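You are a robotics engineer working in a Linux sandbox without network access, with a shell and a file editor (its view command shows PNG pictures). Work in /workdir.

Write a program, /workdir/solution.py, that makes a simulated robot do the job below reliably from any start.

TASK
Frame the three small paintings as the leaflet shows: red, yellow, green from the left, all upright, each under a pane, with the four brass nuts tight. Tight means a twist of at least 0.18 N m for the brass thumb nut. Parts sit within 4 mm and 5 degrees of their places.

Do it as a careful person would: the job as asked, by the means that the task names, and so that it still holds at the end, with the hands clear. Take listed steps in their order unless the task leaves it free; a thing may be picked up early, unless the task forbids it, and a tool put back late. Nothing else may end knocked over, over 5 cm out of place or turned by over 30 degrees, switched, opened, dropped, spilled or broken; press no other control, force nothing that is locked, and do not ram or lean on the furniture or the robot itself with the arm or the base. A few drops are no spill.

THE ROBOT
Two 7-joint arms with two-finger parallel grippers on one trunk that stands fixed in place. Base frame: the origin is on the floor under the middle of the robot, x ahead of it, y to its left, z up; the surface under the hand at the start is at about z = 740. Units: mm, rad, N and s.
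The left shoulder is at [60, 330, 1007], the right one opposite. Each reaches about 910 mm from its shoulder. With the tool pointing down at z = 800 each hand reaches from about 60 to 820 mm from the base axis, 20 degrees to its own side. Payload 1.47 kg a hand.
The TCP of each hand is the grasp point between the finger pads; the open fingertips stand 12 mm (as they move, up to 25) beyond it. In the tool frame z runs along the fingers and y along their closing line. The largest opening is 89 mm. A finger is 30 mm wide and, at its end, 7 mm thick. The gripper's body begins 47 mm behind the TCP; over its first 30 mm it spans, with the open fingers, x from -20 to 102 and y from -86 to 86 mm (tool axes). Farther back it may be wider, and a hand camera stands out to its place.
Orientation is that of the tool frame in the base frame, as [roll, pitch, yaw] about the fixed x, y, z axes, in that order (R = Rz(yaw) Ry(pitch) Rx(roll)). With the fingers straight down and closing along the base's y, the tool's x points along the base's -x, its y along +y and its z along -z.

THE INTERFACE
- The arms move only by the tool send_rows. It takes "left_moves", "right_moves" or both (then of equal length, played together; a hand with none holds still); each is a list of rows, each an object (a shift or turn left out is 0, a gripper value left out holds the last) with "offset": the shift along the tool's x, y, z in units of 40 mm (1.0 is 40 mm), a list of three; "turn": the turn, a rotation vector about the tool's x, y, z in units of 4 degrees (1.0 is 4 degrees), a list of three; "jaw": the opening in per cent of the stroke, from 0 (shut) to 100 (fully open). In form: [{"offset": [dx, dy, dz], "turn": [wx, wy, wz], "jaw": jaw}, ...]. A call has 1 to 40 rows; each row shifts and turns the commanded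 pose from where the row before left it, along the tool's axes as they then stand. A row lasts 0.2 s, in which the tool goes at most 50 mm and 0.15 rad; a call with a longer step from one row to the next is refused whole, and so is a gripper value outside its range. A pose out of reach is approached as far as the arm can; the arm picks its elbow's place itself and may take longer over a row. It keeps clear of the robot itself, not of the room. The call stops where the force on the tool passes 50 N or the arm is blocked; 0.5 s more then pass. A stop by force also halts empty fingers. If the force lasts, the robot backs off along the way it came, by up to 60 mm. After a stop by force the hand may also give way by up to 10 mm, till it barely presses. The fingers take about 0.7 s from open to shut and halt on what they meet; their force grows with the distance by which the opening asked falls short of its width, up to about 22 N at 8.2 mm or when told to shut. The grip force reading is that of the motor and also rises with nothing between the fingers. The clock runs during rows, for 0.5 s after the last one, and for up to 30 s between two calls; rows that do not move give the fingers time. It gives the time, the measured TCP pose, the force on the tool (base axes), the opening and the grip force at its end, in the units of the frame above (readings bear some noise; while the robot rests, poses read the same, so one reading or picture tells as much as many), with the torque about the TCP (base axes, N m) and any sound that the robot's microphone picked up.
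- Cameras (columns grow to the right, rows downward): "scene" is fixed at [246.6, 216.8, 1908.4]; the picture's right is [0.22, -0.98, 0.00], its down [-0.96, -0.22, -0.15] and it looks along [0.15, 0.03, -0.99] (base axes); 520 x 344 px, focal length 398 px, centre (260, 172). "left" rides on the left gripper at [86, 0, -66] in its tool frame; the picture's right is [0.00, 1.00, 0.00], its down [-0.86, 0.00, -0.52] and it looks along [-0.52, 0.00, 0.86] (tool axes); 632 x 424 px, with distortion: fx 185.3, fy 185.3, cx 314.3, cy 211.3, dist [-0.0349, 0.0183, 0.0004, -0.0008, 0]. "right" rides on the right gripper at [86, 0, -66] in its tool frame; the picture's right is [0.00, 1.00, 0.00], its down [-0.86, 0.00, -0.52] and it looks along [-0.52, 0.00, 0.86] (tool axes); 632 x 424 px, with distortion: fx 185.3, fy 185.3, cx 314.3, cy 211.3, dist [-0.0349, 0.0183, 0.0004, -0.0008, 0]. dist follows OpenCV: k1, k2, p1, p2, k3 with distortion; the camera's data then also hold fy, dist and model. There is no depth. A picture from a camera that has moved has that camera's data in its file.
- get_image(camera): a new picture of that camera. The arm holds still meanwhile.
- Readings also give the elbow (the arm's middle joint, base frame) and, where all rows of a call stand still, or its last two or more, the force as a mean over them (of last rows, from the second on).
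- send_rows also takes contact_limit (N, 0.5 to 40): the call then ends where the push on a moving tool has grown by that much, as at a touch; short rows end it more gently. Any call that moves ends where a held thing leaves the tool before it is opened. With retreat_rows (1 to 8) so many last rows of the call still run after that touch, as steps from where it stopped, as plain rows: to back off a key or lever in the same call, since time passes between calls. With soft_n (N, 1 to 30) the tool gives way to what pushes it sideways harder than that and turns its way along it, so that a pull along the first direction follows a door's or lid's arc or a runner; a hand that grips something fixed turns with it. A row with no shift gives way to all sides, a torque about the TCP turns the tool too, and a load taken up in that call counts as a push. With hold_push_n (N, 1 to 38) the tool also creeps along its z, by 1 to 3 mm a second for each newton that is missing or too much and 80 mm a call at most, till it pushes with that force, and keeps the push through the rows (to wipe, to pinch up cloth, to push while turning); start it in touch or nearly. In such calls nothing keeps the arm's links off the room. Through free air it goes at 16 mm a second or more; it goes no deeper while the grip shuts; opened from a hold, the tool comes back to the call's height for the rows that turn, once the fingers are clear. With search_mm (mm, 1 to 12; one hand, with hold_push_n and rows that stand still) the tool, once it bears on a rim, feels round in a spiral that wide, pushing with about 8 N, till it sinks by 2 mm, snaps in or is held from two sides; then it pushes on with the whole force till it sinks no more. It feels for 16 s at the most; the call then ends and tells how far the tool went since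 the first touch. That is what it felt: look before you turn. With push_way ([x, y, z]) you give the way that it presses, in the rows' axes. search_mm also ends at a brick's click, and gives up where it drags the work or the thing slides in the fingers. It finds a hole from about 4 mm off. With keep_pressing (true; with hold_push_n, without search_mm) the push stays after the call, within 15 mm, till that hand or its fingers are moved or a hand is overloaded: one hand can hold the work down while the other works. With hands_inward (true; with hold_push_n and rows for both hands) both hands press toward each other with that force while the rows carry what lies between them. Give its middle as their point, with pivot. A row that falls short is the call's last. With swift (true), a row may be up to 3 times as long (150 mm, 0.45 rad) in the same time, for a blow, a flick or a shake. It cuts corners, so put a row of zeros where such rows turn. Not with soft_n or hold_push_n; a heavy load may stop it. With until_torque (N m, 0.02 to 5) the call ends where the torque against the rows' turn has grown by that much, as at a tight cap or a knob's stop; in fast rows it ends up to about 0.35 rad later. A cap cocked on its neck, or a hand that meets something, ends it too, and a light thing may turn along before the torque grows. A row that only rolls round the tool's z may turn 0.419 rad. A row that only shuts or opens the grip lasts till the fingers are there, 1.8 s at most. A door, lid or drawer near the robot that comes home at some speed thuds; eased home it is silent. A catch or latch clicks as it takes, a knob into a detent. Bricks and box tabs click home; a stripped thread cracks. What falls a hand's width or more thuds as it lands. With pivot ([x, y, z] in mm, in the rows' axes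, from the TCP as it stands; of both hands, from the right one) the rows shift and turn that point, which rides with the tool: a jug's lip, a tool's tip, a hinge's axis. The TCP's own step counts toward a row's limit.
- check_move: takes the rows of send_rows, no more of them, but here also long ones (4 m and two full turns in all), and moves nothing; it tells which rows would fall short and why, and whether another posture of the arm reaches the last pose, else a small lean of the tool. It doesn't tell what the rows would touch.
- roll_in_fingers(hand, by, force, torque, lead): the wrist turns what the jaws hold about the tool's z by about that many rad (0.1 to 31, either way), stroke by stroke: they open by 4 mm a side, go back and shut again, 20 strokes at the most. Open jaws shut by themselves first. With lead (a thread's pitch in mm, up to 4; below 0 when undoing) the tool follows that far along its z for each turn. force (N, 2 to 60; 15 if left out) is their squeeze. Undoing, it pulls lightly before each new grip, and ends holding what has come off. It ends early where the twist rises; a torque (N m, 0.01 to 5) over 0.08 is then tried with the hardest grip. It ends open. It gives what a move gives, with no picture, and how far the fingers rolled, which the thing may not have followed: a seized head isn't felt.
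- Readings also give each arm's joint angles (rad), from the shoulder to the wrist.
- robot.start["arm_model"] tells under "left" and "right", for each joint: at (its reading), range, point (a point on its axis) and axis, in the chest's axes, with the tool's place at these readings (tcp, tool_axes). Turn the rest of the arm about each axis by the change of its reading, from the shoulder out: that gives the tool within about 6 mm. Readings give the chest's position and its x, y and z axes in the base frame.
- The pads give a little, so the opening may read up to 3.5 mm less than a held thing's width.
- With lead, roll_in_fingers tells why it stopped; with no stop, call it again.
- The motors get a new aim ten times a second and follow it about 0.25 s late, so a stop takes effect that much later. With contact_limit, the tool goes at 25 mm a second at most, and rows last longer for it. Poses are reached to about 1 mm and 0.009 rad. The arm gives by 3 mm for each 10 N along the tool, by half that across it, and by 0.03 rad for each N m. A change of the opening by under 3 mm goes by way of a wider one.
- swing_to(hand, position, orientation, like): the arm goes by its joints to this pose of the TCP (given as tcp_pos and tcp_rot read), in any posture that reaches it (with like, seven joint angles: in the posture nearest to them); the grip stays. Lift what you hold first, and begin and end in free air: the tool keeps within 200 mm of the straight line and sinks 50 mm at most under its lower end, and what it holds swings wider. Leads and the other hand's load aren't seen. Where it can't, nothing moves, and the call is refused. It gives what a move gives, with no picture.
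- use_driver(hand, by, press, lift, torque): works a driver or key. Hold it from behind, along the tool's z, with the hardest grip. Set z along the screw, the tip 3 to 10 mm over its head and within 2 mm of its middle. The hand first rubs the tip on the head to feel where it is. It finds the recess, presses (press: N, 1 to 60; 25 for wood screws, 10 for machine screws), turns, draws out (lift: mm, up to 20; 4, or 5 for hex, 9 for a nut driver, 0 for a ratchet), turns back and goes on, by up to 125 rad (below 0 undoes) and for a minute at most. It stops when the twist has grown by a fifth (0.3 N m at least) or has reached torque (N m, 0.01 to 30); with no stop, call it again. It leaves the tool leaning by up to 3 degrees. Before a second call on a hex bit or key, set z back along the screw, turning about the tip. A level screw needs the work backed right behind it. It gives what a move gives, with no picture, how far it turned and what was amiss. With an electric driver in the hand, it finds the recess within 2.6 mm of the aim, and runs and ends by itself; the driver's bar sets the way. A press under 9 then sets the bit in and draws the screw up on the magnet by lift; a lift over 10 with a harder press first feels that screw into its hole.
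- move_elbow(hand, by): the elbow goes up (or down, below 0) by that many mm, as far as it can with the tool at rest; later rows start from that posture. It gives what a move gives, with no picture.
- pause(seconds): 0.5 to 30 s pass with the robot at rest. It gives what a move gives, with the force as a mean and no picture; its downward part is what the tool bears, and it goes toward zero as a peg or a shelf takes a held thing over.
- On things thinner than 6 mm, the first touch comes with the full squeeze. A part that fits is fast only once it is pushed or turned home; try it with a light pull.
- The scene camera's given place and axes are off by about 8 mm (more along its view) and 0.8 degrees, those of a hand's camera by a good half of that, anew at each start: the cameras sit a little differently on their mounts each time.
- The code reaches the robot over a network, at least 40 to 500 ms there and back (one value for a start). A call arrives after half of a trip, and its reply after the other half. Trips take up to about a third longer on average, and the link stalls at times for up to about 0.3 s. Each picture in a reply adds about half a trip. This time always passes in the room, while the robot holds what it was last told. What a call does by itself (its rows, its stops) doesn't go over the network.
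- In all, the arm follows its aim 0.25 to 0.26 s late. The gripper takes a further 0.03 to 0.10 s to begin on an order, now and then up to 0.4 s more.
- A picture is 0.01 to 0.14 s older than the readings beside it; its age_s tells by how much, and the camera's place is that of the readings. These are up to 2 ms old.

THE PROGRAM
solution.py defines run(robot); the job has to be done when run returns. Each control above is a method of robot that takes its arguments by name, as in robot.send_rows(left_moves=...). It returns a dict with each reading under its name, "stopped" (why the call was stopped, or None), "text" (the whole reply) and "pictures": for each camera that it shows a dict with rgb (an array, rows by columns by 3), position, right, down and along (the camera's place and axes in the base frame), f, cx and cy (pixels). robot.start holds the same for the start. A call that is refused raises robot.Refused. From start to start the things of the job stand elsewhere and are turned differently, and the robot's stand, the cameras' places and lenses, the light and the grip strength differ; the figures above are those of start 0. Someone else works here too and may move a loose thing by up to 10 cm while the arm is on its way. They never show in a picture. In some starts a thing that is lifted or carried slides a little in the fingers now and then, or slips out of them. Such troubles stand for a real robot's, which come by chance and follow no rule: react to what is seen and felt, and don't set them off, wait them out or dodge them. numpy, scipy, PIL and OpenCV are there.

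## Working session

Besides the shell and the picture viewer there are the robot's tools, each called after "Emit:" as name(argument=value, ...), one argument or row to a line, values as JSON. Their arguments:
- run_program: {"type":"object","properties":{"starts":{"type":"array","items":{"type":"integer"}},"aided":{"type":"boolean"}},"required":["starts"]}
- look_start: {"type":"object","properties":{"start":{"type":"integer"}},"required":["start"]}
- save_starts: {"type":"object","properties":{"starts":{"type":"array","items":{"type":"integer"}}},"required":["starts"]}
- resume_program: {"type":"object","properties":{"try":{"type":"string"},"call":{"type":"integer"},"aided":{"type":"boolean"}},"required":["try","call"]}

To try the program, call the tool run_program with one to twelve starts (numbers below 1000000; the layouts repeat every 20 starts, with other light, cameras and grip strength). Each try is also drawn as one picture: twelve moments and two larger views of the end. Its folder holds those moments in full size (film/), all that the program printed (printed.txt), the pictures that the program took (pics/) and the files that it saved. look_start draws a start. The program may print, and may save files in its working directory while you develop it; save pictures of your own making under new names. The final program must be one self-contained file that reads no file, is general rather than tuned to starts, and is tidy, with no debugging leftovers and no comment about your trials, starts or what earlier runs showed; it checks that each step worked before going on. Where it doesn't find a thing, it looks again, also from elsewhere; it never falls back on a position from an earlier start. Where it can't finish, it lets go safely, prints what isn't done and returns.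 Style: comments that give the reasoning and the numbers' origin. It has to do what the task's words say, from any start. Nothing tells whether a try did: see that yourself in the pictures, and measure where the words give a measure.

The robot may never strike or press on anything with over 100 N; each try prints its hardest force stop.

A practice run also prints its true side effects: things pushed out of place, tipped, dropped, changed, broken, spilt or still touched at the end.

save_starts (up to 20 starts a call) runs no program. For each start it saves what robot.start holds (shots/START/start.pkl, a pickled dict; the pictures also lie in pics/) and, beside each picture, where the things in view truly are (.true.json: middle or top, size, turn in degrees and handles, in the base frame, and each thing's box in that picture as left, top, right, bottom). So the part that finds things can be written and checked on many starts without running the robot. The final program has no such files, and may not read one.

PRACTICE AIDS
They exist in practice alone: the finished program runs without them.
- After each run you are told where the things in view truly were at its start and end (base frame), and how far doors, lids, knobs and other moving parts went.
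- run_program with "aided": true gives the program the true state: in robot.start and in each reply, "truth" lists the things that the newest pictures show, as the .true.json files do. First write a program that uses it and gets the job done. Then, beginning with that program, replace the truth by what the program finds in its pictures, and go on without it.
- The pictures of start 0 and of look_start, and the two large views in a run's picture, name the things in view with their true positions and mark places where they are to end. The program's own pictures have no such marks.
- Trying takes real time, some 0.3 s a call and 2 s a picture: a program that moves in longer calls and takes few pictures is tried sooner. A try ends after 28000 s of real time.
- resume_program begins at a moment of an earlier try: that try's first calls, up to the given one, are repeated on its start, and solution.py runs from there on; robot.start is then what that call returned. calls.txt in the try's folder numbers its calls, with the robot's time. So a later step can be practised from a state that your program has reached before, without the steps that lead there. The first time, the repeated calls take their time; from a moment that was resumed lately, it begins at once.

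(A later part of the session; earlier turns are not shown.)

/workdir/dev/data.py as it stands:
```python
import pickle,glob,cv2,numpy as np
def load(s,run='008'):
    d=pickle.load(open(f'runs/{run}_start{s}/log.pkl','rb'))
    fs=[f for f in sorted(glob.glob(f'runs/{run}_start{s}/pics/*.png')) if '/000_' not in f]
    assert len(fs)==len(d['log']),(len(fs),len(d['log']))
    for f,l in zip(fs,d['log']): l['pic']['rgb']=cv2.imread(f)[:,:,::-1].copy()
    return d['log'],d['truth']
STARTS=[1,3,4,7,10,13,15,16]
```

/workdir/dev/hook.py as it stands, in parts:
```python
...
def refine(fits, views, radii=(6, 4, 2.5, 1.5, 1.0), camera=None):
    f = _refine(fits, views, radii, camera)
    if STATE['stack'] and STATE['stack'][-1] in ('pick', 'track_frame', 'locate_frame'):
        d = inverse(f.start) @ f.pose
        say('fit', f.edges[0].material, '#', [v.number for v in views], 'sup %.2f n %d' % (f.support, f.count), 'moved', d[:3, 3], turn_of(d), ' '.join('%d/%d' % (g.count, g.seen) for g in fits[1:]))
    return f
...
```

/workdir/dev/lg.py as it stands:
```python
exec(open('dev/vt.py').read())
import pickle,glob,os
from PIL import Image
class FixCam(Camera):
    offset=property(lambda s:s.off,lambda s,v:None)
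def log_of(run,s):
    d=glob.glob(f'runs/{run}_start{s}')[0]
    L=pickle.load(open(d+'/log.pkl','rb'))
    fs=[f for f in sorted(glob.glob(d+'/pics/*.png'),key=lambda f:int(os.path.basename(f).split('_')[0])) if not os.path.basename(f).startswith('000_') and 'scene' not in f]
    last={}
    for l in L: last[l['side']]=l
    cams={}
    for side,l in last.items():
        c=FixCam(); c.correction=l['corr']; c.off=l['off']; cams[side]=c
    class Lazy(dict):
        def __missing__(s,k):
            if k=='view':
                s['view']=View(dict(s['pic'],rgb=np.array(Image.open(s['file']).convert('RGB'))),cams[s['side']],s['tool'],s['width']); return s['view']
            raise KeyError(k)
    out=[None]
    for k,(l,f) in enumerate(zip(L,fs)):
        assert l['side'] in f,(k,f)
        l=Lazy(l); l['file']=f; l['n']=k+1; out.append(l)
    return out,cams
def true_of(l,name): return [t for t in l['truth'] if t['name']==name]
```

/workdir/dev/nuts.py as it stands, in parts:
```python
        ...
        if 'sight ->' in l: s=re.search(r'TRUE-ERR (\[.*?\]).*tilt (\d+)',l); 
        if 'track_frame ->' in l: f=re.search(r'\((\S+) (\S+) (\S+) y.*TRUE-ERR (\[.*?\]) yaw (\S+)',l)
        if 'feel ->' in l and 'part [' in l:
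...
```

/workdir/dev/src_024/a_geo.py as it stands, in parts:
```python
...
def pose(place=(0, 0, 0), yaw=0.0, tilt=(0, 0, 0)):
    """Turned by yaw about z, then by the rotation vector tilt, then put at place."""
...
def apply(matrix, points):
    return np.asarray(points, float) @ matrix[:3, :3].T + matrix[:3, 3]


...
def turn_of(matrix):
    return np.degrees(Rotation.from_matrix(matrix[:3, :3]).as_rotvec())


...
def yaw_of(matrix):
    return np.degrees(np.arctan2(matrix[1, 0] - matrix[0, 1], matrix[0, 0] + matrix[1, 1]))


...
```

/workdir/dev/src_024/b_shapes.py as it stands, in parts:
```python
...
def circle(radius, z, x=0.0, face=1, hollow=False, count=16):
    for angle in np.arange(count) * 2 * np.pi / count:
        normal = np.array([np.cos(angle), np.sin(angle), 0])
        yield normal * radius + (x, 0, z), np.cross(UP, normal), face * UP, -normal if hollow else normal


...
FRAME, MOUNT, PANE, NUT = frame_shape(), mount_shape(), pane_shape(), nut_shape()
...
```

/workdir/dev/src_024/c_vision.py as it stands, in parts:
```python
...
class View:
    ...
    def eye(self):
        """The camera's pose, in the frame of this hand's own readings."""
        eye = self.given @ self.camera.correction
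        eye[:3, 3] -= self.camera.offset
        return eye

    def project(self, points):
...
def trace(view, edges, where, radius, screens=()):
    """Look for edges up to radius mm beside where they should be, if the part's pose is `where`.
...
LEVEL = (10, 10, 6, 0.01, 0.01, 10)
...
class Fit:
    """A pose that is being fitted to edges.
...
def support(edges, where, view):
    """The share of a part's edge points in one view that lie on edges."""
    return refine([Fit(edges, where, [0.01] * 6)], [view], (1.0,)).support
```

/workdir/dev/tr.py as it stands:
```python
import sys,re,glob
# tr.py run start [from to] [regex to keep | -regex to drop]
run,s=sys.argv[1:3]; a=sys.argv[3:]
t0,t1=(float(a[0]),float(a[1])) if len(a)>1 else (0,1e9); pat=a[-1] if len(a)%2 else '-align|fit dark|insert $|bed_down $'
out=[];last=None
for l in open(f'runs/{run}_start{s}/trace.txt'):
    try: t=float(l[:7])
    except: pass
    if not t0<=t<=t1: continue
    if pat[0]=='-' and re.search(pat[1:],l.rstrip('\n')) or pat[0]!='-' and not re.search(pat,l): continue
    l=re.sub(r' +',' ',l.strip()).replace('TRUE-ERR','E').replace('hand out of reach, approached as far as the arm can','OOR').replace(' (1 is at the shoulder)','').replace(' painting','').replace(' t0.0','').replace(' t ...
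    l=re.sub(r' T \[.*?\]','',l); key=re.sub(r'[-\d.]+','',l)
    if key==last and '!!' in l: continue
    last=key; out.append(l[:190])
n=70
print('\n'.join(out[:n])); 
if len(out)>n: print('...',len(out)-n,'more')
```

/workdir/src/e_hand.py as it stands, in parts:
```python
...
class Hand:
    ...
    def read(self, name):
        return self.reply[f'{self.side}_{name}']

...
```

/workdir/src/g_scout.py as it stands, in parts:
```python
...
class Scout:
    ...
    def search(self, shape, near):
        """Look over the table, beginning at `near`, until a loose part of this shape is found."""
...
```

```bash
cd /workdir && python dev/tr.py 027 107 60 260 | cut -c1-250 | head -90
```

```text
64.2 calibrate -> [-3.29 -3.53 -1.41] [-0.3 -0.06 0.02] (574.8 37.0 732.1 y-90.2) E [-0.2 -3. -7.9] yaw -0.2
64.2 survey -> leaflet (749.0 16.0 744.0 y1.0 t30.0) red p(534.0 -268.0 751.0 y-90.8) yello(537.0 -352.0 751.0 y-85.0) green(531.0 -181.0 751.0 y-90.8) windo(537.0 296.0 753.0 y-1.2) long (5
64.2 fill ===== red [-82. 0. 14.]
64.2 inspect right red (534.0 -268.0 751.0 y-90.8)
74.4 measure # [13, 14] (532.7 -263.3 746.0 y-88.1 t0.7) sup 1.00 n 144 E [-3.3 2.7 -8. ] yaw -0.1
74.4 pick right cost 0.0 grip (0.0 0.0 24.8 y-90.0) goal (575.1 119.0 746.1 y-90.2) seat j 52
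77.9 fit print # [15] sup 1.00 n 72 moved [0.24 0. 0.05] [0.04 0.17 0.05]
84.0 feel -> left -0.7 of 6.4 tips 749.4 part F [0.0, 0.9, 0.3]
85.0 jaw -> 57: w 56.6 f 0 tips 747.5 F [0.3, 0.5, 0.6]
88.4 jaw -> 0: w 52.3 f 23 tips 747.7 F [0.3, 0.4, -0.5]
93.7 held # 16 sup 1.00 n 56 moved [-0.86 -2.11 0.62] [-0.05 -0.42 0.19]
93.7 track_frame -> False (574.8 37.0 732.1 y-90.2) E [-0.2 -3. -7.9] yaw -0.2
93.7 locate_frame right
97.0 track_frame -> True (571.6 42.5 732.1 y-90.1) E [-3.4 2.5 -7.9] yaw -0.1
98.9 held # 19 sup 1.00 n 55 moved [ 0.42 -0.15 -0.73] [0.07 0.01 0.1 ]
98.9 track_frame -> True (571.6 42.1 732.1 y-90.1) E [-3.4 2.1 -7.9] yaw -0.1
98.9 sight -> (527.1 124.5 806.7 y-90.0 t0.4) E [-3.9 2.5 -7.3] yaw 0.0 tilt 1 elbow [226.7, -158.9, 1184.4]
111.6 feel -> left 9.9 of 9.6 tips 764.4 part [573. 125.4 762.6] F [-0.8, -0.7, 2.4] stop
120.6 !! right stopped in row 2 (right hand): the arm was blocked (hand on something outside); the commanded pose is now the measured one [] [0.756, 0.951, -0.049, 1.134, 0.037, 1.047, 0.705
120.6 TROUBLE the right hand met something on its way
120.6 set_down (432.0 -24.0 740.0 y-90.0)
129.7 feel -> left 4.5 of 16.0 tips 739.8 part [432.1 -24.7 738. ] F [-0.9, -0.2, 0.6] stop
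130.6 jaw -> 64: w 64.9 f 0 tips 742.2 F [-0.1, -0.4, -0.3]
131.6 fill ===== red [-82. 0. 14.]
131.6 inspect left red (432.1 -24.7 738.0 y-90.1 t0.1)
142.0 untwist left [0.037, 0.072, 0.686, 2.217, -0.058, 0.869, 0.756]
145.1 measure # [20, 21] (432.2 -29.4 732.5 y-90.0 t0.4) sup 0.81 n 116 E [-3.8 -2.4 -7.5] yaw -1.0
145.1 measure* # [20, 21] (432.2 -29.4 732.5 y-90.0 t0.4) sup 0.81 n 116 E [-3.8 -2.4 -7.5] yaw -1.0
145.1 measure* # [20, 21] (449.7 -23.1 777.4 y-1.7 t20.2) sup 0.42 n 61 E [13.9 2.9 37.2] yaw 87.3
145.1 measure* # [20, 21] (432.2 -29.4 732.5 y-90.0 t0.4) sup 0.81 n 116 E [-3.8 -2.4 -7.5] yaw -1.0
152.4 measure* # [20, 21, 22, 23] (433.5 -27.4 738.2 y91.7 t6.2) sup 0.33 n 96 E [-2.7 -0.6 -1.8] yaw -179.3
152.4 measure* # [20, 21, 22, 23] (444.8 -24.1 755.5 y-174.0 t77.3) sup 0.53 n 38 E [ 9.1 5.8 13.1] yaw -85.0
152.4 measure* # [20, 21, 22, 23] (433.8 -25.9 738.2 y-88.8 t8.1) sup 0.33 n 96 E [-2.4 1.5 -1.8] yaw 0.2
152.4 inspect -> NOT FOUND
152.4 search red
159.9 untwist right [0.185, -0.56, -0.752, 2.365, -0.394, 1.236, -0.349]
165.2 inspect right red (440.1 -24.7 748.0 y89.2)
168.4 untwist right [-0.077, 0.311, 0.927, 2.04, -0.304, 0.932, 1.026]
171.9 measure* # [25, 26] (432.9 -24.4 732.4 y-89.5 t0.8) sup 1.00 n 144 E [-3.2 2.6 -7.6] yaw -0.5
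171.9 measure* # [25, 26] (446.4 -15.8 751.6 y-171.2 t82.0) sup 0.54 n 39 E [10.6 14.2 9. ] yaw -82.2
171.9 measure* # [25, 26] (432.9 -24.4 732.4 y90.5 t0.8) sup 1.00 n 144 E [-3.2 2.6 -7.6] yaw 179.5
179.4 measure* # [25, 26, 27, 28] (434.2 -27.7 736.2 y91.4 t5.2) sup 0.57 n 164 E [-2. -0.9 -3.8] yaw -179.6
179.4 measure* # [25, 26, 27, 28] (453.6 -27.4 781.7 y0.6 t7.0) sup 0.22 n 63 E [17.9 -0.4 41.7] yaw 89.6
179.4 measure* # [25, 26, 27, 28] (434.2 -27.7 736.2 y91.4 t5.2) sup 0.57 n 163 E [-2. -0.9 -3.8] yaw -179.6
179.4 inspect -> NOT FOUND
196.7 untwist right [0.276, -0.63, -0.819, 2.374, -0.471, 1.265, -0.283]
202.3 inspect right red (478.0 -26.0 766.0 y84.2)
202.3 untwist right [0.087, 0.681, 0.559, 1.372, -0.368, 1.194, 0.684]
207.8 measure* # [32, 33] (433.0 -24.2 732.2 y90.5 t1.8) sup 1.00 n 144 E [-3. 2.9 -7.8] yaw 179.5
207.8 measure* # [32, 33] (447.2 -21.6 751.1 y-166.6 t72.8) sup 0.60 n 43 E [11.9 8.1 9. ] yaw -77.6
207.8 measure* # [32, 33] (454.0 -24.0 732.5 y90.4 t2.0) sup 0.42 n 61 E [17.9 3.1 -7.5] yaw 179.4
213.2 measure* # [32, 33, 34, 35] (432.8 -24.3 731.9 y-89.5 t1.0) sup 1.00 n 288 E [-3.2 2.7 -8.1] yaw -0.5
213.2 measure* # [32, 33, 34, 35] (447.0 -25.0 752.5 y-173.9 t64.1) sup 0.40 n 57 E [11.4 4.7 10.8] yaw -84.9
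213.2 measure* # [32, 33, 34, 35] (432.8 -24.3 731.9 y90.5 t1.0) sup 1.00 n 288 E [-3.2 2.7 -8.1] yaw 179.5
222.2 measure* # [34, 35, 36, 37] (434.4 -27.8 736.1 y91.0 t5.1) sup 0.48 n 137 E [-1.8 -1. -3.9] yaw 180.0
222.2 measure* # [34, 35, 36, 37] (448.0 -24.4 765.8 y90.2 t66.0) sup 0.27 n 59 E [14.7 2.6 24. ] yaw 179.2
222.2 measure* # [34, 35, 36, 37] (433.6 -27.5 736.9 y90.4 t5.0) sup 0.52 n 151 E [-2.4 -0.7 -3.1] yaw 179.4
222.2 inspect -> NOT FOUND
239.3 untwist right [-0.005, -0.501, -0.593, 2.388, -0.297, 1.196, -0.431]
```

```bash
cd /workdir && for s in 103 110 116 119; do echo == $s; grep -B4 'fell short' runs/027_start$s/trace.txt | cut -c1-260 | sed 's/  */ /g' | head -32; done; grep -h NUTTEST runs/027_start*/trace.txt | cut -c1-220 | sed 's/the torque against the turn/TQ/'
```

```text
== 103
== 110
== 116
== 119
1676.2 NUTTEST undo left stopped in row 3 (left hand): the torque grew by the amount asked; the commanded pose is now the measured one T -0.04 hand 1.7 [('frame', 159.0), ('brass', 83.0)] [('frame', 159.0), ('brass', 83.
1703.8 NUTTEST tighten left stopped in row 3 (left hand): the torque grew by the amount asked; the commanded pose is now the measured one T -0.12 hand -2.7 [('frame', 159.0), ('brass', 0.0)] [('frame', 159.0), ('brass', 
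1728.3 NUTTEST undo left stopped in row 2 (left hand): the torque grew by the amount asked; the commanded pose is now the measured one T 0.18 hand 1.0 [('frame', 159.0), ('brass', -70.0)] [('frame', 159.0), ('brass', -69
1754.3 NUTTEST tighten left stopped in row 3 (left hand): the torque grew by the amount asked; the commanded pose is now the measured one T -0.07 hand -2.1 [('frame', 159.0), ('brass', 37.0)] [('frame', 159.0), ('brass',
1806.9 NUTTEST undo left stopped in row 2 (left hand): the torque grew by the amount asked; the commanded pose is now the measured one T 0.11 hand 0.8 [('frame', -31.0), ('brass', -163.0)] [('frame', -31.0), ('brass', -1
1824.5 NUTTEST tighten left stopped in row 2 (left hand): the torque grew by the amount asked; the commanded pose is now the measured one T 0.04 hand 0.0 [('frame', -31.0), ('brass', 134.0)] [('frame', -31.0), ('brass', 
1843.7 NUTTEST undo left stopped in row 2 (left hand): the torque grew by the amount asked; the commanded pose is now the measured one T 0.16 hand 0.7 [('frame', -31.0), ('brass', -11.0)] [('frame', -31.0), ('brass', -8.
1865.2 NUTTEST tighten left stopped in row 12 (left hand): the torque grew by the amount asked; the commanded pose is now the measured one T -0.12 hand -20.4 [('frame', -31.0), ('brass', 153.0)] [('frame', -31.0), ('bras
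2362.1 NUTTEST undo left stopped in row 2 (left hand): the torque grew by the amount asked; the commanded pose is now the measured one T 0.18 hand 0.4 [('frame', -92.0), ('brass', -168.0)] [('frame', -92.0), ('brass', -1
2384.7 NUTTEST tighten left stopped in row 8 (left hand): the torque grew by the amount asked; the commanded pose is now the measured one T -0.23 hand -12.1 [('frame', -92.0), ('brass', 76.0)] [('frame', -92.0), ('brass'
2405.3 NUTTEST undo left stopped in row 2 (left hand): the torque grew by the amount asked; the commanded pose is now the measured one T 0.00 hand 0.2 [('frame', -92.0), ('brass', -156.0)] [('frame', -92.0), ('brass', -1
2423.8 NUTTEST tighten left stopped in row 3 (left hand): the torque grew by the amount asked; the commanded pose is now the measured one T -0.17 hand -2.3 [('frame', -92.0), ('brass', -82.0)] [('frame', -92.0), ('brass'
1745.1 NUTTEST undo left stopped in row 2 (left hand): the torque grew by the amount asked; the commanded pose is now the measured one T 0.10 hand 0.3 [('frame', -90.0), ('brass', -168.0)] [('frame', -90.0), ('brass', -1
1776.3 NUTTEST tighten left stopped in row 5 (left hand): the torque grew by the amount asked; the commanded pose is now the measured one T 0.05 hand -5.4 [('frame', -90.0), ('brass', -168.0)] [('frame', -90.0), ('brass'
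1799.7 NUTTEST undo left stopped in row 7 (left hand): the torque grew by the amount asked; the commanded pose is now the measured one T 0.06 hand 10.4 [('frame', -90.0), ('brass', 5.0)] [('frame', -90.0), ('brass', 5.0)
1822.4 NUTTEST tighten left stopped in row 4 (left hand): the torque grew by the amount asked; the commanded pose is now the measured one T -0.08 hand -3.9 [('frame', -90.0), ('brass', -154.0)] [('frame', -90.0), ('brass
1915.9 NUTTEST undo left stopped in row 16 (left hand): the torque grew by the amount asked; the commanded pose is now the measured one T 0.02 hand 27.4 [('frame', 158.0), ('brass', 68.0)] [('frame', 158.0), ('brass', 69
1949.2 NUTTEST tighten left stopped in row 6 (left hand): the torque grew by the amount asked; the commanded pose is now the measured one T 0.16 hand -7.6 [('frame', 158.0), ('brass', -7.0)] [('frame', 158.0), ('brass', 
1973.5 NUTTEST undo left stopped in row 2 (left hand): the torque grew by the amount asked; the commanded pose is now the measured one T 0.15 hand 0.2 [('frame', 158.0), ('brass', 34.0)] [('frame', 158.0), ('brass', 36.0
2006.8 NUTTEST tighten left stopped in row 13 (left hand): the torque grew by the amount asked; the commanded pose is now the measured one T -0.34 hand -22.5 [('frame', 158.0), ('brass', -92.0)] [('frame', 158.0), ('bras
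```

```bash
cd /workdir && python dev/tr.py 027 107 0 64.1 | cut -c1-250 | head -30; echo; grep -h NUTTEST runs/027_start*/trace.txt | sed 's/stopped in.*measured one//; s/[][()]//g; s/.frame.,//g; s/.brass.,//g' | cut -c8-; for s in 103 110 116 119; do echo == $s; grep -n -E 'TOSS|TROUBLE|!!' runs/027_start$s/trace.txt | sed 's/  */ /g'| cut -c1-230  | head -12; done
```

```text
0.0 MODE full
5.6 untwist right [1.321, -0.707, -0.742, 2.145, -0.454, 1.559, -2.424]
23.7 calibrate left
36.3 calibrate -> [ 0.1 -0.91 -2.59] [0.4 0.07 1.29] (574.4 34.7 732.1 y-90.7) E [-0.6 -5.3 -7.9] yaw -0.7
45.5 feel -> left 13.5 of 14.0 tips 764.0 part F [0.4, -0.1, 0.2] stop
45.5 touch -> 31.9
45.5 feel_height -> [ 0.1 -0.91 -2.59] (574.4 34.7 732.1 y-90.7) E [-0.6 -5.3 -7.9] yaw -0.7
45.5 calibrate right

NUTTEST undo left  T -0.04 hand 1.7  159.0,  83.0  159.0,  83.0
NUTTEST tighten left  T -0.12 hand -2.7  159.0,  0.0  159.0,  0.0
NUTTEST undo left  T 0.18 hand 1.0  159.0,  -70.0  159.0,  -69.0
NUTTEST tighten left  T -0.07 hand -2.1  159.0,  37.0  159.0,  37.0
NUTTEST undo left  T 0.11 hand 0.8  -31.0,  -163.0  -31.0,  -163.0
NUTTEST tighten left  T 0.04 hand 0.0  -31.0,  134.0  -31.0,  134.0
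NUTTEST undo left  T 0.16 hand 0.7  -31.0,  -11.0  -31.0,  -8.0
NUTTEST tighten left  T -0.12 hand -20.4  -31.0,  153.0  -31.0,  153.0
NUTTEST undo left  T 0.18 hand 0.4  -92.0,  -168.0  -92.0,  -168.0
NUTTEST tighten left  T -0.23 hand -12.1  -92.0,  76.0  -92.0,  75.0
NUTTEST undo left  T 0.00 hand 0.2  -92.0,  -156.0  -92.0,  -155.0
NUTTEST tighten left  T -0.17 hand -2.3  -92.0,  -82.0  -92.0,  -82.0
NUTTEST undo left  T 0.10 hand 0.3  -90.0,  -168.0  -90.0,  -168.0
NUTTEST tighten left  T 0.05 hand -5.4  -90.0,  -168.0  -90.0,  -168.0
NUTTEST undo left  T 0.06 hand 10.4  -90.0,  5.0  -90.0,  5.0
NUTTEST tighten left  T -0.08 hand -3.9  -90.0,  -154.0  -90.0,  -154.0
NUTTEST undo left  T 0.02 hand 27.4  158.0,  68.0  158.0,  69.0
NUTTEST tighten left  T 0.16 hand -7.6  158.0,  -7.0  158.0,  -7.0
NUTTEST undo left  T 0.15 hand 0.2  158.0,  34.0  158.0,  36.0
NUTTEST tighten left  T -0.34 hand -22.5  158.0,  -92.0  158.0,  -92.0
== 103
21: 98.6 TOSS (640.2 -8.7 794.2 y-151.0 t51.6)
97: 312.5 TOSS (643.0 -8.3 800.4 y-151.1 t48.0)
180: 535.1 !! left None [] [-1.272, 0.239, 1.785, 2.29, -0.295, 0.923, -2.93] (442.4 133.7 901.1 y-28.0 t0.1)
189: 563.7 TOSS (650.6 16.4 782.5 y179.9 t52.0)
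190: 568.9 !! right None ['right hand out of reach, approached as far as the arm can: row 13 (row 13: the arm is stretched; short by 3.0 mm and 0.017 rad)'] [0.763, 1.283, -0.176, 0.393, -0.335, 1.881, 0.211] (599.9 -11.6 857.9 y-
202: 598.3 TOSS (457.5 -80.0 792.8 y-94.2 t52.0)
== 110
20: 96.3 TOSS (460.8 -98.8 804.0 y-150.0 t49.6)
22: 101.5 !! right None [] [0.705, 0.059, -0.182, 2.492, 3.067, 0.272, -3.065] (461.8 -100.9 836.7 y-149.5 t49.4)
24: 102.4 !! right None ['right hand out of reach, approached as far as the arm can: row 1 (row 1: joint 5, 7 at its end (1 is at the shoulder); short by 17.0 mm and 0.017 rad)'] [0.703, 0.059, -0.182, 2.492, 3.068, 0.272, -3.067]
40: 143.6 TOSS (462.2 -98.0 787.3 y-150.0 t43.8)
56: 178.9 TROUBLE the nut has moved
99: 305.0 TOSS (481.0 -92.5 822.2 y-150.6 t48.7)
101: 309.8 !! right None [] [0.639, 0.119, -0.126, 2.402, 3.07, 0.223, -3.063] (483.1 -95.5 838.4 y-150.3 t48.5)
103: 310.7 !! right None ['right hand out of reach, approached as far as the arm can: row 1 (row 1: joint 5, 7 at its end (1 is at the shoulder); short by 19.0 mm and 0.017 rad)'] [0.639, 0.117, -0.126, 2.402, 3.068, 0.223, -3.061
106: 312.5 !! right None [] [0.642, -0.01, -0.124, 2.337, 3.065, 0.03, -3.065] (485.6 -93.9 901.8 y-150.3 t48.5)
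127: 355.5 TOSS (483.9 -72.5 820.7 y136.5 t46.6)
== 116
23: 114.2 TOSS (251.7 47.3 784.6 y124.1 t53.2)
28: 125.0 !! left None ["left hand out of reach, approached as far as the arm can: row 3 (row 3: the arm would meet the robot's body; short by 19.0 mm and 0.0 rad)"] [-1.379, 0.304, 2.201, 2.974, -3.058, 0.564, 2.8] (251.0 47.5 80
51: 175.7 TOSS (618.2 -173.0 798.2 y-164.3 t53.7)
83: 269.9 !! left stopped in row 6 (left hand): the held thing left the tool; the commanded pose is now the measured one [] [0.255, 0.332, 0.108, 2.007, -0.054, 0.805, 0.935] (548.7 149.1 838.5 y-149.0 t0.3)
84: 269.9 TROUBLE the nut slipped out of the left hand
124: 380.4 !! left None [] [-0.314, 0.428, 0.705, 1.794, -0.323, 1.038, -2.95] (588.7 169.3 898.9 y-18.4 t0.3)
134: 415.3 TOSS (340.9 -235.5 816.1 y116.4 t46.3)
179: 538.2 TOSS (604.8 -71.6 783.1 y-90.0 t52.0)
203: 596.6 !! left stopped in row 6 (left hand): the held thing left the tool; the commanded pose is now the measured one [] [0.611, -0.401, 0.093, 2.838, 0.049, 0.709, 1.19] (283.1 144.7 839.5 y-149.6 t0.4)
204: 596.6 TROUBLE the nut slipped out of the left hand
== 119
20: 99.5 TOSS (475.0 48.2 810.3 y145.8 t52.1)
55: 178.5 !! left None [] [-0.375, 0.272, 0.508, 1.936, -0.157, 0.976, -2.852] (579.6 280.5 900.2 y4.8 t0.1)
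63: 204.2 TOSS (477.3 27.1 822.7 y-139.4 t46.5)
108: 322.7 TOSS (502.5 53.1 782.6 y-90.1 t52.0)
110: 329.3 !! right None ['right hand out of reach, approached as far as the arm can: row 10 (row 10: the arm is stretched; short by 9.0 mm and 0.087 rad)'] [0.536, 1.332, 0.105, 0.333, 0.344, 2.105, -0.984] (483.6 55.1 850.7 y-85
126: 374.2 TOSS (503.6 50.4 783.4 y-90.2 t52.0)
127: 377.7 !! right None ['right hand out of reach, approached as far as the arm can: row 6 (row 6: the arm is stretched; short by 2.0 mm and 0.052 rad)'] [0.447, 1.36, 0.6, 0.347, -0.124, 2.054, -0.826] (497.2 49.5 841.3 y-90.3 t
128: 378.5 !! right None ['right hand out of reach, approached as far as the arm can: row 1 (row 1: the arm is stretched; short by 17.0 mm and 0.052 rad)'] [0.438, 1.358, 0.604, 0.365, -0.12, 2.047, -0.829] (496.8 48.4 838.3 y-90.
140: 415.7 TOSS (503.2 53.0 783.1 y-89.9 t52.0)
141: 419.2 !! right None ['right hand out of reach, approached as far as the arm can: row 6 (row 6: the arm is stretched; short by 4.0 mm and 0.07 rad)'] [0.461, 1.339, 0.497, 0.368, -0.038, 2.039, -0.85] (497.6 50.8 841.0 y-89.9 
142: 420.0 !! right None ['right hand out of reach, approached as far as the arm can: row 1 (row 1: the arm is stretched; short by 17.0 mm and 0.052 rad)'] [0.452, 1.332, 0.499, 0.396, -0.035, 2.03, -0.848] (495.9 50.6 838.4 y-90.
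154: 460.0 TOSS (503.4 51.6 783.3 y-90.1 t52.0)
```

```bash
cd /workdir && for f in runs/0{18,19,2?}_start*/trace.txt; do echo -n "$(echo $f | cut -d/ -f2) "; grep -E '^ *[0-9.]+ +(calibrate|feel_height) ->' $f | head -3 | sed 's/.*TRUE-ERR//; s/tilt.*//; s/yaw.*//' | tr -s ' ' | tr '\n' ' '; echo; done | awk '{print}' | column -c 200 | head -60
```

```text
bash: column: command not found
```

```bash
cd /workdir && tail -22 runs/027_start110/trace.txt | sed 's/  */ /g' | cut -c1-170 | grep -E 'fill|again|roll|inspect'; python - <<'E'
import glob,re
out=[]
for f in sorted(glob.glob('runs/0*_start*/trace.txt')):
    if int(f[5:8])<18: continue
    L=[l for l in open(f) if re.search(r'(calibrate|feel_height) ->',l)][:3]
    es=[re.search(r'TRUE-ERR \[(.*?)\]',l) for l in L]
    if all(es) and es:
        v=[[float(x) for x in e.group(1).split()] for e in es]
        out.append((max(abs(x) for x in v[0]),f.split('/')[1],v))
print(len(out))
for o in sorted(out,reverse=True)[:6]: print(o)
E
cat src/c_vision.py
```

```text
 405.2 reach_for_stud ===== again [-133. -60. 42.]
 434.0 roll 4.0 None 3.997 2 [519.4, 61.5, 815.6] -2.758 38.9 []
66
(7.9, '027_start107', [[-0.6, -5.3, -7.9], [-0.6, -5.3, -7.9], [-0.2, -3.0, -7.9]])
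(0.9, '019_start14', [[0.4, -0.0, 0.9], [0.5, -0.0, 0.0], [0.2, -0.2, 0.0]])
(0.8, '027_start110', [[0.1, -0.8, -0.2], [0.0, -0.8, -0.0], [-0.1, -0.8, -0.0]])
(0.8, '022_start20', [[0.1, -0.0, -0.8], [-0.0, -0.0, 0.2], [-0.0, -0.1, 0.2]])
(0.7, '027_start119', [[-0.1, 0.2, -0.7], [-0.2, 0.2, 0.3], [-0.4, 0.2, 0.3]])
(0.7, '025_start42', [[0.2, -0.7, -0.5], [0.2, -0.6, -0.1], [0.4, -0.6, -0.1]])
# ---------------------------------------------------------------------------
# Pictures
# ---------------------------------------------------------------------------

def fingertip(width):
    """How far the fingertips stand beyond the TCP: they swing on links 55 mm long."""
    return np.sqrt(55.0 ** 2 - (width / 2 - 8.9) ** 2) - 29.3


CENTRE = 0.3                 # px by which a picture's middle lies before the one that is given (measured)


class Camera:
    """A hand camera, with what has been learnt about how it really sits."""

    def __init__(self):
        self.correction = np.eye(4)      # in the camera's own axes
        self.offsets = []                # its given place less the one that follows from the tool's reading ...
        self.offset = None               # ... and their median
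        self.table = None                # the table's colour in its latest picture that showed enough of it


class View:
    """One picture of a hand camera."""

    def __init__(self, picture, camera, tool, width):
        self.camera, self.lens, self.width = camera, picture, width
        self.given = np.eye(4)
        axes = np.array([picture[k] for k in ('right', 'down', 'along')]).T
        self.given[:3, :3], self.given[:3, 3] = Rotation.from_matrix(axes).as_matrix(), picture['position']
        self.tool = tool
        camera.offsets.append(self.given[:3, 3] - apply(tool, (86.4, 0, -66.4)))
        camera.offset = np.median(camera.offsets, 0)
        # Blurred edges lie where they should if the grey values are raised to 1.5.
        self.image = (np.asarray(picture['rgb'], np.float32)[..., :3] / 255) ** 1.5
        self.free, self.colours = self.not_gripper(), None

    def maps(self):
        self.colours = self.colours or colour_maps(self)
        return self.colours

    def eye(self):
        """The camera's pose, in the frame of this hand's own readings."""
        eye = self.given @ self.camera.correction
        eye[:3, 3] -= self.camera.offset
        return eye

    def project(self, points):
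        local = relative(self.eye(), points)
        flat = (local[..., :2] / np.maximum(local[..., 2:], 1.0)).clip(-2.5, 2.5)
        x, y = flat[..., 0], flat[..., 1]
        k1, k2, p1, p2, k3 = self.lens['dist']
        r2 = x * x + y * y
        radial = 1 + r2 * (k1 + r2 * (k2 + r2 * k3))
        u = x * radial + 2 * p1 * x * y + p2 * (r2 + 2 * x * x)
        v = y * radial + 2 * p2 * x * y + p1 * (r2 + 2 * y * y)
        return np.stack([self.lens['f'] * u + self.lens['cx'] - CENTRE,
                         self.lens['fy'] * v + self.lens['cy'] - CENTRE], -1)

    def not_gripper(self):
        """Mask of the pixels that neither the fingers nor the gripper's body cover."""
        free = np.ones(self.image.shape[:2], np.uint8)
        half, tip = self.width / 2, fingertip(self.width)
        solids = [[(x, side * (half + y), z) for x in (-17, 17)
                   for y, z in ((0, tip), (9, tip), (0, tip - 48), (24, tip - 36), (50, tip - 70))]
                  for side in (-1, 1)]
        solids.append([(x, y, -43) for x in (-20, 42) for y in (-75, 75)])
        for solid in solids:
            outline = self.project(apply(self.tool, solid))
            cv2.fillConvexPoly(free, cv2.convexHull(outline.round().astype(np.int32)), 0)
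        free = cv2.erode(free, np.ones((7, 7), np.uint8), borderType=cv2.BORDER_CONSTANT, borderValue=0)
        return free.astype(np.float32)

    def sees(self, points):
        ahead = relative(self.eye(), points)[..., 2] > 20
        return ahead & (sample(self.free, self.project(points), cv2.INTER_NEAREST) > 0)


def sample(image, pixels, how=cv2.INTER_LINEAR):
    grid = pixels.astype(np.float32).reshape(len(pixels), -1, 2)
    return cv2.remap(image, grid, None, how).reshape(pixels.shape[:-1] + image.shape[2:])


def log_colour(values):
    """Log of the grey values; the small constant quiets the grain in the dark."""
    return np.log(np.maximum(values, 0) + 0.01) / 1.5


def trace(view, edges, where, radius, screens=()):
    """Look for edges up to radius mm beside where they should be, if the part's pose is `where`.

    Gives, for the points in view: the points, the picture's normals there, the pixels found, and
    which were found at all. screens are (pose, shape) of things that may stand in the way.
    """
    eye = view.eye()[:3, 3]
    local_eye = relative(where, eye)
    sight = unit(local_eye - edges.point)
    facing, other = (sight * edges.face).sum(1), (sight * edges.other).sum(1)
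    outward = edges.other
    if edges.material == 'teal':
        keep = abs(other) > 0.12                     # a side face seen edge on has no width
    elif edges.material in ('print', 'bore'):
        keep = facing > 0.2
    elif edges.material == 'seam':
        keep = facing > 0.7                          # a groove shows only from above
    elif edges.material == 'crease':
        keep = (facing > 0.2) & (other > 0.15)
    else:
        keep = (facing > 0.02) != (other > 0.02)     # on the outline one face shows and the other does not
        outward = edges.face + edges.other
        keep &= ~rays_hit(local_eye, edges.point + 0.5 * outward, edges.solids, np.inf)
    if edges.material == 'wood':
        keep &= sight[:, 2] > 0.5                    # at a glancing angle the varnish shows pale grey
    points = apply(where, edges.point)
    keep &= view.sees(points)
    for screen, shape in screens:
        # A screen that looks like the edge is as bad behind it as in front of it.
        reach = np.inf if shape.colour in ALIKE.get(edges.material, ()) else 1
        keep &= ~rays_hit(relative(screen, eye), relative(screen, points), shape.blinds, reach)
    if not keep.any():
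        return np.zeros((0, 3)), np.zeros((0, 2)), np.zeros((0, 2)), np.zeros(0, bool)
    points = points[keep]
    ways = np.array([0 * points, edges.along[keep], outward[keep]]) @ where[:3, :3].T
    pixels, along, outward = view.project(points + 0.1 * ways)
    along = unit(along - pixels)
    normal = along[:, ::-1] * (1, -1)
    normal *= np.where((normal * (outward - pixels)).sum(1) < 0, -1, 1)[:, None]

    # Colour profiles across the edge in half pixels, each the mean of three.
    limit = np.clip(radius * view.lens['f'] / np.linalg.norm(points - eye, axis=1), 1.5, 16)
    steps = np.arange(-np.ceil(limit.max()) - 4, np.ceil(limit.max()) + 4.1, 0.5)
    line = pixels[:, None] + normal[:, None] * steps[:, None]
    colour = sum(sample(view.image, line + k * along[:, None], cv2.INTER_CUBIC) for k in (-1, 0, 1)) / 3
    value = log_colour(colour) @ np.array([np.divide(*way) for way in CONTRAST[edges.material]]).T

    def beside(values, by):
        return np.roll(values, -by, 1)

    if edges.material in LINES:
        value = sum(beside(value[..., 0], by) for by in range(-2, 3)) / 5
        strength = value - (beside(value, -7) + beside(value, 7)) / 2
        contrast = value - np.maximum(beside(value, -7), beside(value, 7))
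    else:
        strength = np.linalg.norm(beside(colour, 1) - beside(colour, -1), axis=2)
        contrast = (beside(value, -3) - beside(value, 3)).max(2)
    before, after = beside(strength, -1), beside(strength, 1)
    peak = (strength >= before) & (strength > after) & (contrast > 1) & (abs(steps) <= limit[:, None])
    score = peak * np.sqrt(abs(strength)) * ramp(contrast, 0, 3) / (1 + (steps / limit[:, None]) ** 2)
    best = (np.arange(len(points)), score.argmax(1))
    bend = before[best] - 2 * strength[best] + after[best]
    found = steps[best[1]] + 0.25 * (before[best] - after[best]) / np.minimum(bend, -1e-9)
    good = score[best] > 0
    # It says nothing against a pane if a side that is seen within 20 degrees of edge on does not show.
    counted = good | (edges.material != 'teal') | (abs(other[keep]) > 0.35)
    return points[counted], normal[counted], (pixels + normal * found[:, None])[counted], good[counted]


def misfit(view, points, normal, found):
    """How many pixels the points lie beside their edges, and how that changes as they move."""
    errors = ((view.project(points + 0.01 * np.eye(4, 3, -1)[:, None]) - found) * normal).sum(2)
    return errors[0], (errors[1:] - errors[0]).T * 100


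def leverage(slope, points, about):
    """The change of the misfit with a shift (mm) and turn (degrees) of the points in the axes of `about`."""
    moment = np.cross(points - about[:3, 3], slope)
    return np.hstack([slope @ about[:3, :3], np.radians(moment @ about[:3, :3])])


def nudged(where, step):
    return where @ pose(step[:3], tilt=step[3:])


# How far a pose is believed beforehand: shifts in mm and turns in degrees, in the part's axes.
LOOSE = (10, 10, 6, 15, 15, 10)
LEVEL = (10, 10, 6, 0.01, 0.01, 10)
SLIDING = (10, 10, 0.01, 0.01, 0.01, 10)
SEATED = (1.5, 1.5, 0.5, 0.01, 0.01, 0.5)


class Fit:
    """A pose that is being fitted to edges.

    seen, count, support   how many edge points are in view, how many of them agree, and the share of those
    """

    def __init__(self, edges, where, belief, screens=()):
        self.edges, self.start, self.belief, self.screens = edges, where, np.array(belief, float), screens
        self.pose, self.seen, self.count, self.support = where, 0, 0, 0.0

    def merit(self):
        """The support, marked down where it rests on few points: those agree more easily than many."""
        return self.count / (self.seen + 15)


def refine(fits, views, radii=(6, 4, 2.5, 1.5, 1.0), camera=None):
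    """Move the fits onto the edges in the views, searching ever closer.

    With a camera given, how it sits on the hand is fitted along with them.
    """
    size = 6 * len(fits) + 6
    for radius in radii:
        traces, totals = [], np.zeros(len(fits))
        for (k, fit), view in itertools.product(enumerate(fits), views):
            parts = [trace(view, edges, fit.pose, radius, fit.screens) for edges in fit.edges]
            points, normal, found, good = (np.concatenate(column) for column in zip(*parts))
            totals[k] += len(points)
            if good.any():
                traces.append((k, view, relative(fit.pose, points[good]), normal[good], found[good]))
        for _ in range(3):
            matrix, vector, agreeing = np.zeros((size, size)), np.zeros(size), np.zeros(len(fits))
            for k, view, local, normal, found in traces:
                points = apply(fits[k].pose, local)
                error, slope = misfit(view, points, normal, found)
                rows = np.zeros((len(points), size))
                rows[:, 6 * k:6 * k + 6] = leverage(slope, points, fits[k].pose)
                if camera:
                    rows[:, -6:] = -leverage(slope, points, view.eye())
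                # Each point counts as good to half a pixel; stray ones hardly count.
                weight = 4 / (1 + (error / (0.35 * radius)) ** 2)
                matrix += rows.T @ (rows * weight[:, None])
                vector -= rows.T @ (error * weight)
                agreeing[k] += (abs(error) < 0.7).sum()
            # The mount of a camera is off by some 5 mm and half a degree.
            drift = [inverse(fit.start) @ fit.pose for fit in fits] + [camera.correction if camera else np.eye(4)]
            belief = np.concatenate([fit.belief for fit in fits] + [(5, 5, 5, 0.5, 0.5, 0.5)])
            matrix += np.diag(belief ** -2.0)
            vector -= np.concatenate([np.r_[d[:3, 3], turn_of(d)] for d in drift]) / belief ** 2
            step = np.linalg.solve(matrix, vector)
            for k, fit in enumerate(fits):
                fit.pose = nudged(fit.pose, step[6 * k:6 * k + 6])
            if camera:
                camera.correction = nudged(camera.correction, step[-6:])
    for fit, seen, count in zip(fits, totals, agreeing):
        fit.seen, fit.count, fit.support = seen, count, count / max(seen, 1)
    return fits[0]


def support(edges, where, view):
    """The share of a part's edge points in one view that lie on edges."""
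    return refine([Fit(edges, where, [0.01] * 6)], [view], (1.0,)).support
```

```bash
cd /workdir && cat dev/vt.py | head -40; cat > dev/c1.py <<'E'
exec(open('dev/lg.py').read())
L,cams=log_of('027',107)
for n in range(1,14): print(n,L[n]['side'],L[n]['stack'],None if L[n]['frame'] is None else (L[n]['frame'][:3,3].round(1),round(yaw_of(L[n]['frame']),1)),[t['centre']+[t['yaw']] for t in true_of(L[n],'frame back')])
cam=cams['left']; V=[L[n]['view'] for n in (5,6,7,8)]
cam.correction=np.eye(4)
fit=refine([Fit(FRAME.edges,L[5]['frame'],LEVEL)],V,(12,8,6,4,2.5,1.5,1,1),cam)
print(fit.pose[:3,3],yaw_of(fit.pose),fit.support,[round(support(FRAME.edges,fit.pose,v),2) for v in V],cam.correction[:3,3],turn_of(cam.correction))
ims=[]
for v,n in zip(V,(5,6,7,8)):
    im=np.array(Image.open(L[n]['file']).convert('RGB')).copy()
    for e in FRAME.edges:
        for p in v.project(apply(fit.pose,e.point)): cv2.circle(im,tuple(map(int,p.round())),1,(255,0,255),-1)
    ims.append(im)
Image.fromarray(np.vstack([np.hstack(ims[:2]),np.hstack(ims[2:])])).save('/tmp/c1.png')
cam.correction=np.eye(4)
fit=refine([Fit(FRAME.edges,pose((575,40,740),-90),LEVEL)],V,(12,8,6,4,2.5,1.5,1,1),cam)
print(fit.pose[:3,3],yaw_of(fit.pose),fit.support,[round(support(FRAME.edges,fit.pose,v),2) for v in V],cam.correction[:3,3],turn_of(cam.correction))
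E
python dev/c1.py
```

```text
import sys,time; sys.path.insert(0,'dev')
from data import *; import build
exec(compile(build.source(),'sol','exec'))
np.set_printoptions(precision=2,suppress=True,linewidth=200)
SH={'frame back':FRAME,'window mount':MOUNT,'acrylic pane':PANE,'brass thumb nut':NUT,'short frame rail':SHORT_RAIL,'long frame rail':LONG_RAIL,**{p.name:p for p in PAINTINGS}}
def toolpose(read,side):
    T=np.eye(4); T[:3,:3]=Rotation.from_euler('xyz',read[side+'_tcp_rot']).as_matrix(); T[:3,3]=read[side+'_tcp_pos']; return T
def views_of(s,run='008'):
    L,T=load(s,run); cams={'left':Camera(),'right':Camera()}
    for l in L: l['view']=View(l['pic'],cams[l['side']],toolpose(l['read'],l['side']),l['read'][l['side']+'_width'])
    return L,T,cams
def tpose(t):
    return pose((*t['centre'][:2],t['centre'][2]-t['size'][2]/2),t['yaw'])
def draw(view,fits,zoom=3,radius=1.5,crop=None):
    im=cv2.resize(view.lens['rgb'],None,fx=zoom,fy=zoom,interpolation=cv2.INTER_CUBIC); allp=[]
    for f in fits:
        for e in f.edges:
            P,n,q,ok=trace(view,e,f.pose,radius,f.screens)
            if not len(P): continue
            px=view.project(P); allp.append(px)
            for a,b,g,nn in zip(px,q,ok,n):
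                c=(0,0,255) if not g else (0,255,0) if abs((a-b)@nn)<.7 else (255,0,255)
                cv2.circle(im,tuple((((a+.5)*zoom-.5)*16).astype(int).tolist()),20,c,-1,cv2.LINE_AA,4)
    if crop:
        c=(np.vstack(allp).mean(0)*zoom).astype(int) if allp else np.array([316,212])*zoom
        x=int(np.clip(c[0]-crop[0]//2,0,im.shape[1]-crop[0])); y=int(np.clip(c[1]-crop[1]//2,0,im.shape[0]-crop[1])); im=im[y:y+crop[1],x:x+crop[0]]
    return im
def sheet(ims,n,name='t'):
    ims=list(ims)
    while len(ims)%n: ims.append(ims[0]*0)
    cv2.imwrite(f'view/{name}.png',np.vstack([np.hstack(ims[i:i+n]) for i in range(0,len(ims),n)])[:,:,::-1])
def desc(f): return '%s yaw %.2f tilt %s sup %.2f n %d'%(f.pose[:3,3],yaw_of(f.pose),tilt_of(f.pose)[:2],f.support,f.count)
def calib(L,T,cams,show=False):
    for side,names in(('left',('frame back','window mount')),('right',[p.name for p in PAINTINGS])):
        V=[l['view'] for l in L if l['side']==side and l['name'] in('cal','survey')]
        ts=[t for t in T if t['name'] in names]
        F=[Fit(SH[t['name']].edges,tpose(t),LEVEL) for t in ts]; t0=time.time()
        refine(F,V,(8,6,4,2.5,1.5,1,1),cams[side])
        if show:
            print(side,cams[side].correction[:3,3],turn_of(cams[side].correction),'%.1fs'%(time.time()-t0))
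1 right ['survey'] None [[575.0, 40.0, 765.0, -90.0]]
2 right ['survey'] None [[575.0, 40.0, 765.0, -90.0]]
3 left ['survey'] None [[575.0, 40.0, 765.0, -90.0]]
4 left ['survey'] None [[575.0, 40.0, 765.0, -90.0]]
5 left ['survey', 'calibrate'] (array([573.,  41., 740.]), np.float64(-90.0)) [[575.0, 40.0, 765.0, -90.0]]
6 left ['survey', 'calibrate'] (array([573.,  41., 740.]), np.float64(-90.0)) [[575.0, 40.0, 765.0, -90.0]]
7 left ['survey', 'calibrate'] (array([573.,  41., 740.]), np.float64(-90.0)) [[575.0, 40.0, 765.0, -90.0]]
8 left ['survey', 'calibrate'] (array([573.,  41., 740.]), np.float64(-90.0)) [[575.0, 40.0, 765.0, -90.0]]
9 right ['survey', 'calibrate'] (array([574.4,  34.7, 732.1]), np.float64(-90.7)) [[575.0, 40.0, 765.0, -90.0]]
10 right ['survey', 'calibrate'] (array([574.4,  34.7, 732.1]), np.float64(-90.7)) [[575.0, 40.0, 765.0, -90.0]]
11 right ['survey', 'calibrate'] (array([574.4,  34.7, 732.1]), np.float64(-90.7)) [[575.0, 40.0, 765.0, -90.0]]
12 right ['survey', 'calibrate'] (array([574.4,  34.7, 732.1]), np.float64(-90.7)) [[575.0, 40.0, 765.0, -90.0]]
13 right ['fill', 'inspect'] (array([574.8,  37. , 732.1]), np.float64(-90.2)) [[575.0, 40.0, 765.0, -90.0]]
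[575.48  35.23 732.13] -90.71205016297642 0.6201438848920864 [np.float64(0.64), np.float64(0.54), np.float64(0.52), np.float64(0.83)] [ 0.07 -0.86 -2.66] [0.41 0.06 1.33]
[575.48  35.23 732.14] -90.717691338136 0.6230215827338129 [np.float64(0.64), np.float64(0.54), np.float64(0.53), np.float64(0.83)] [ 0.1  -0.87 -2.67] [0.41 0.05 1.34]
```

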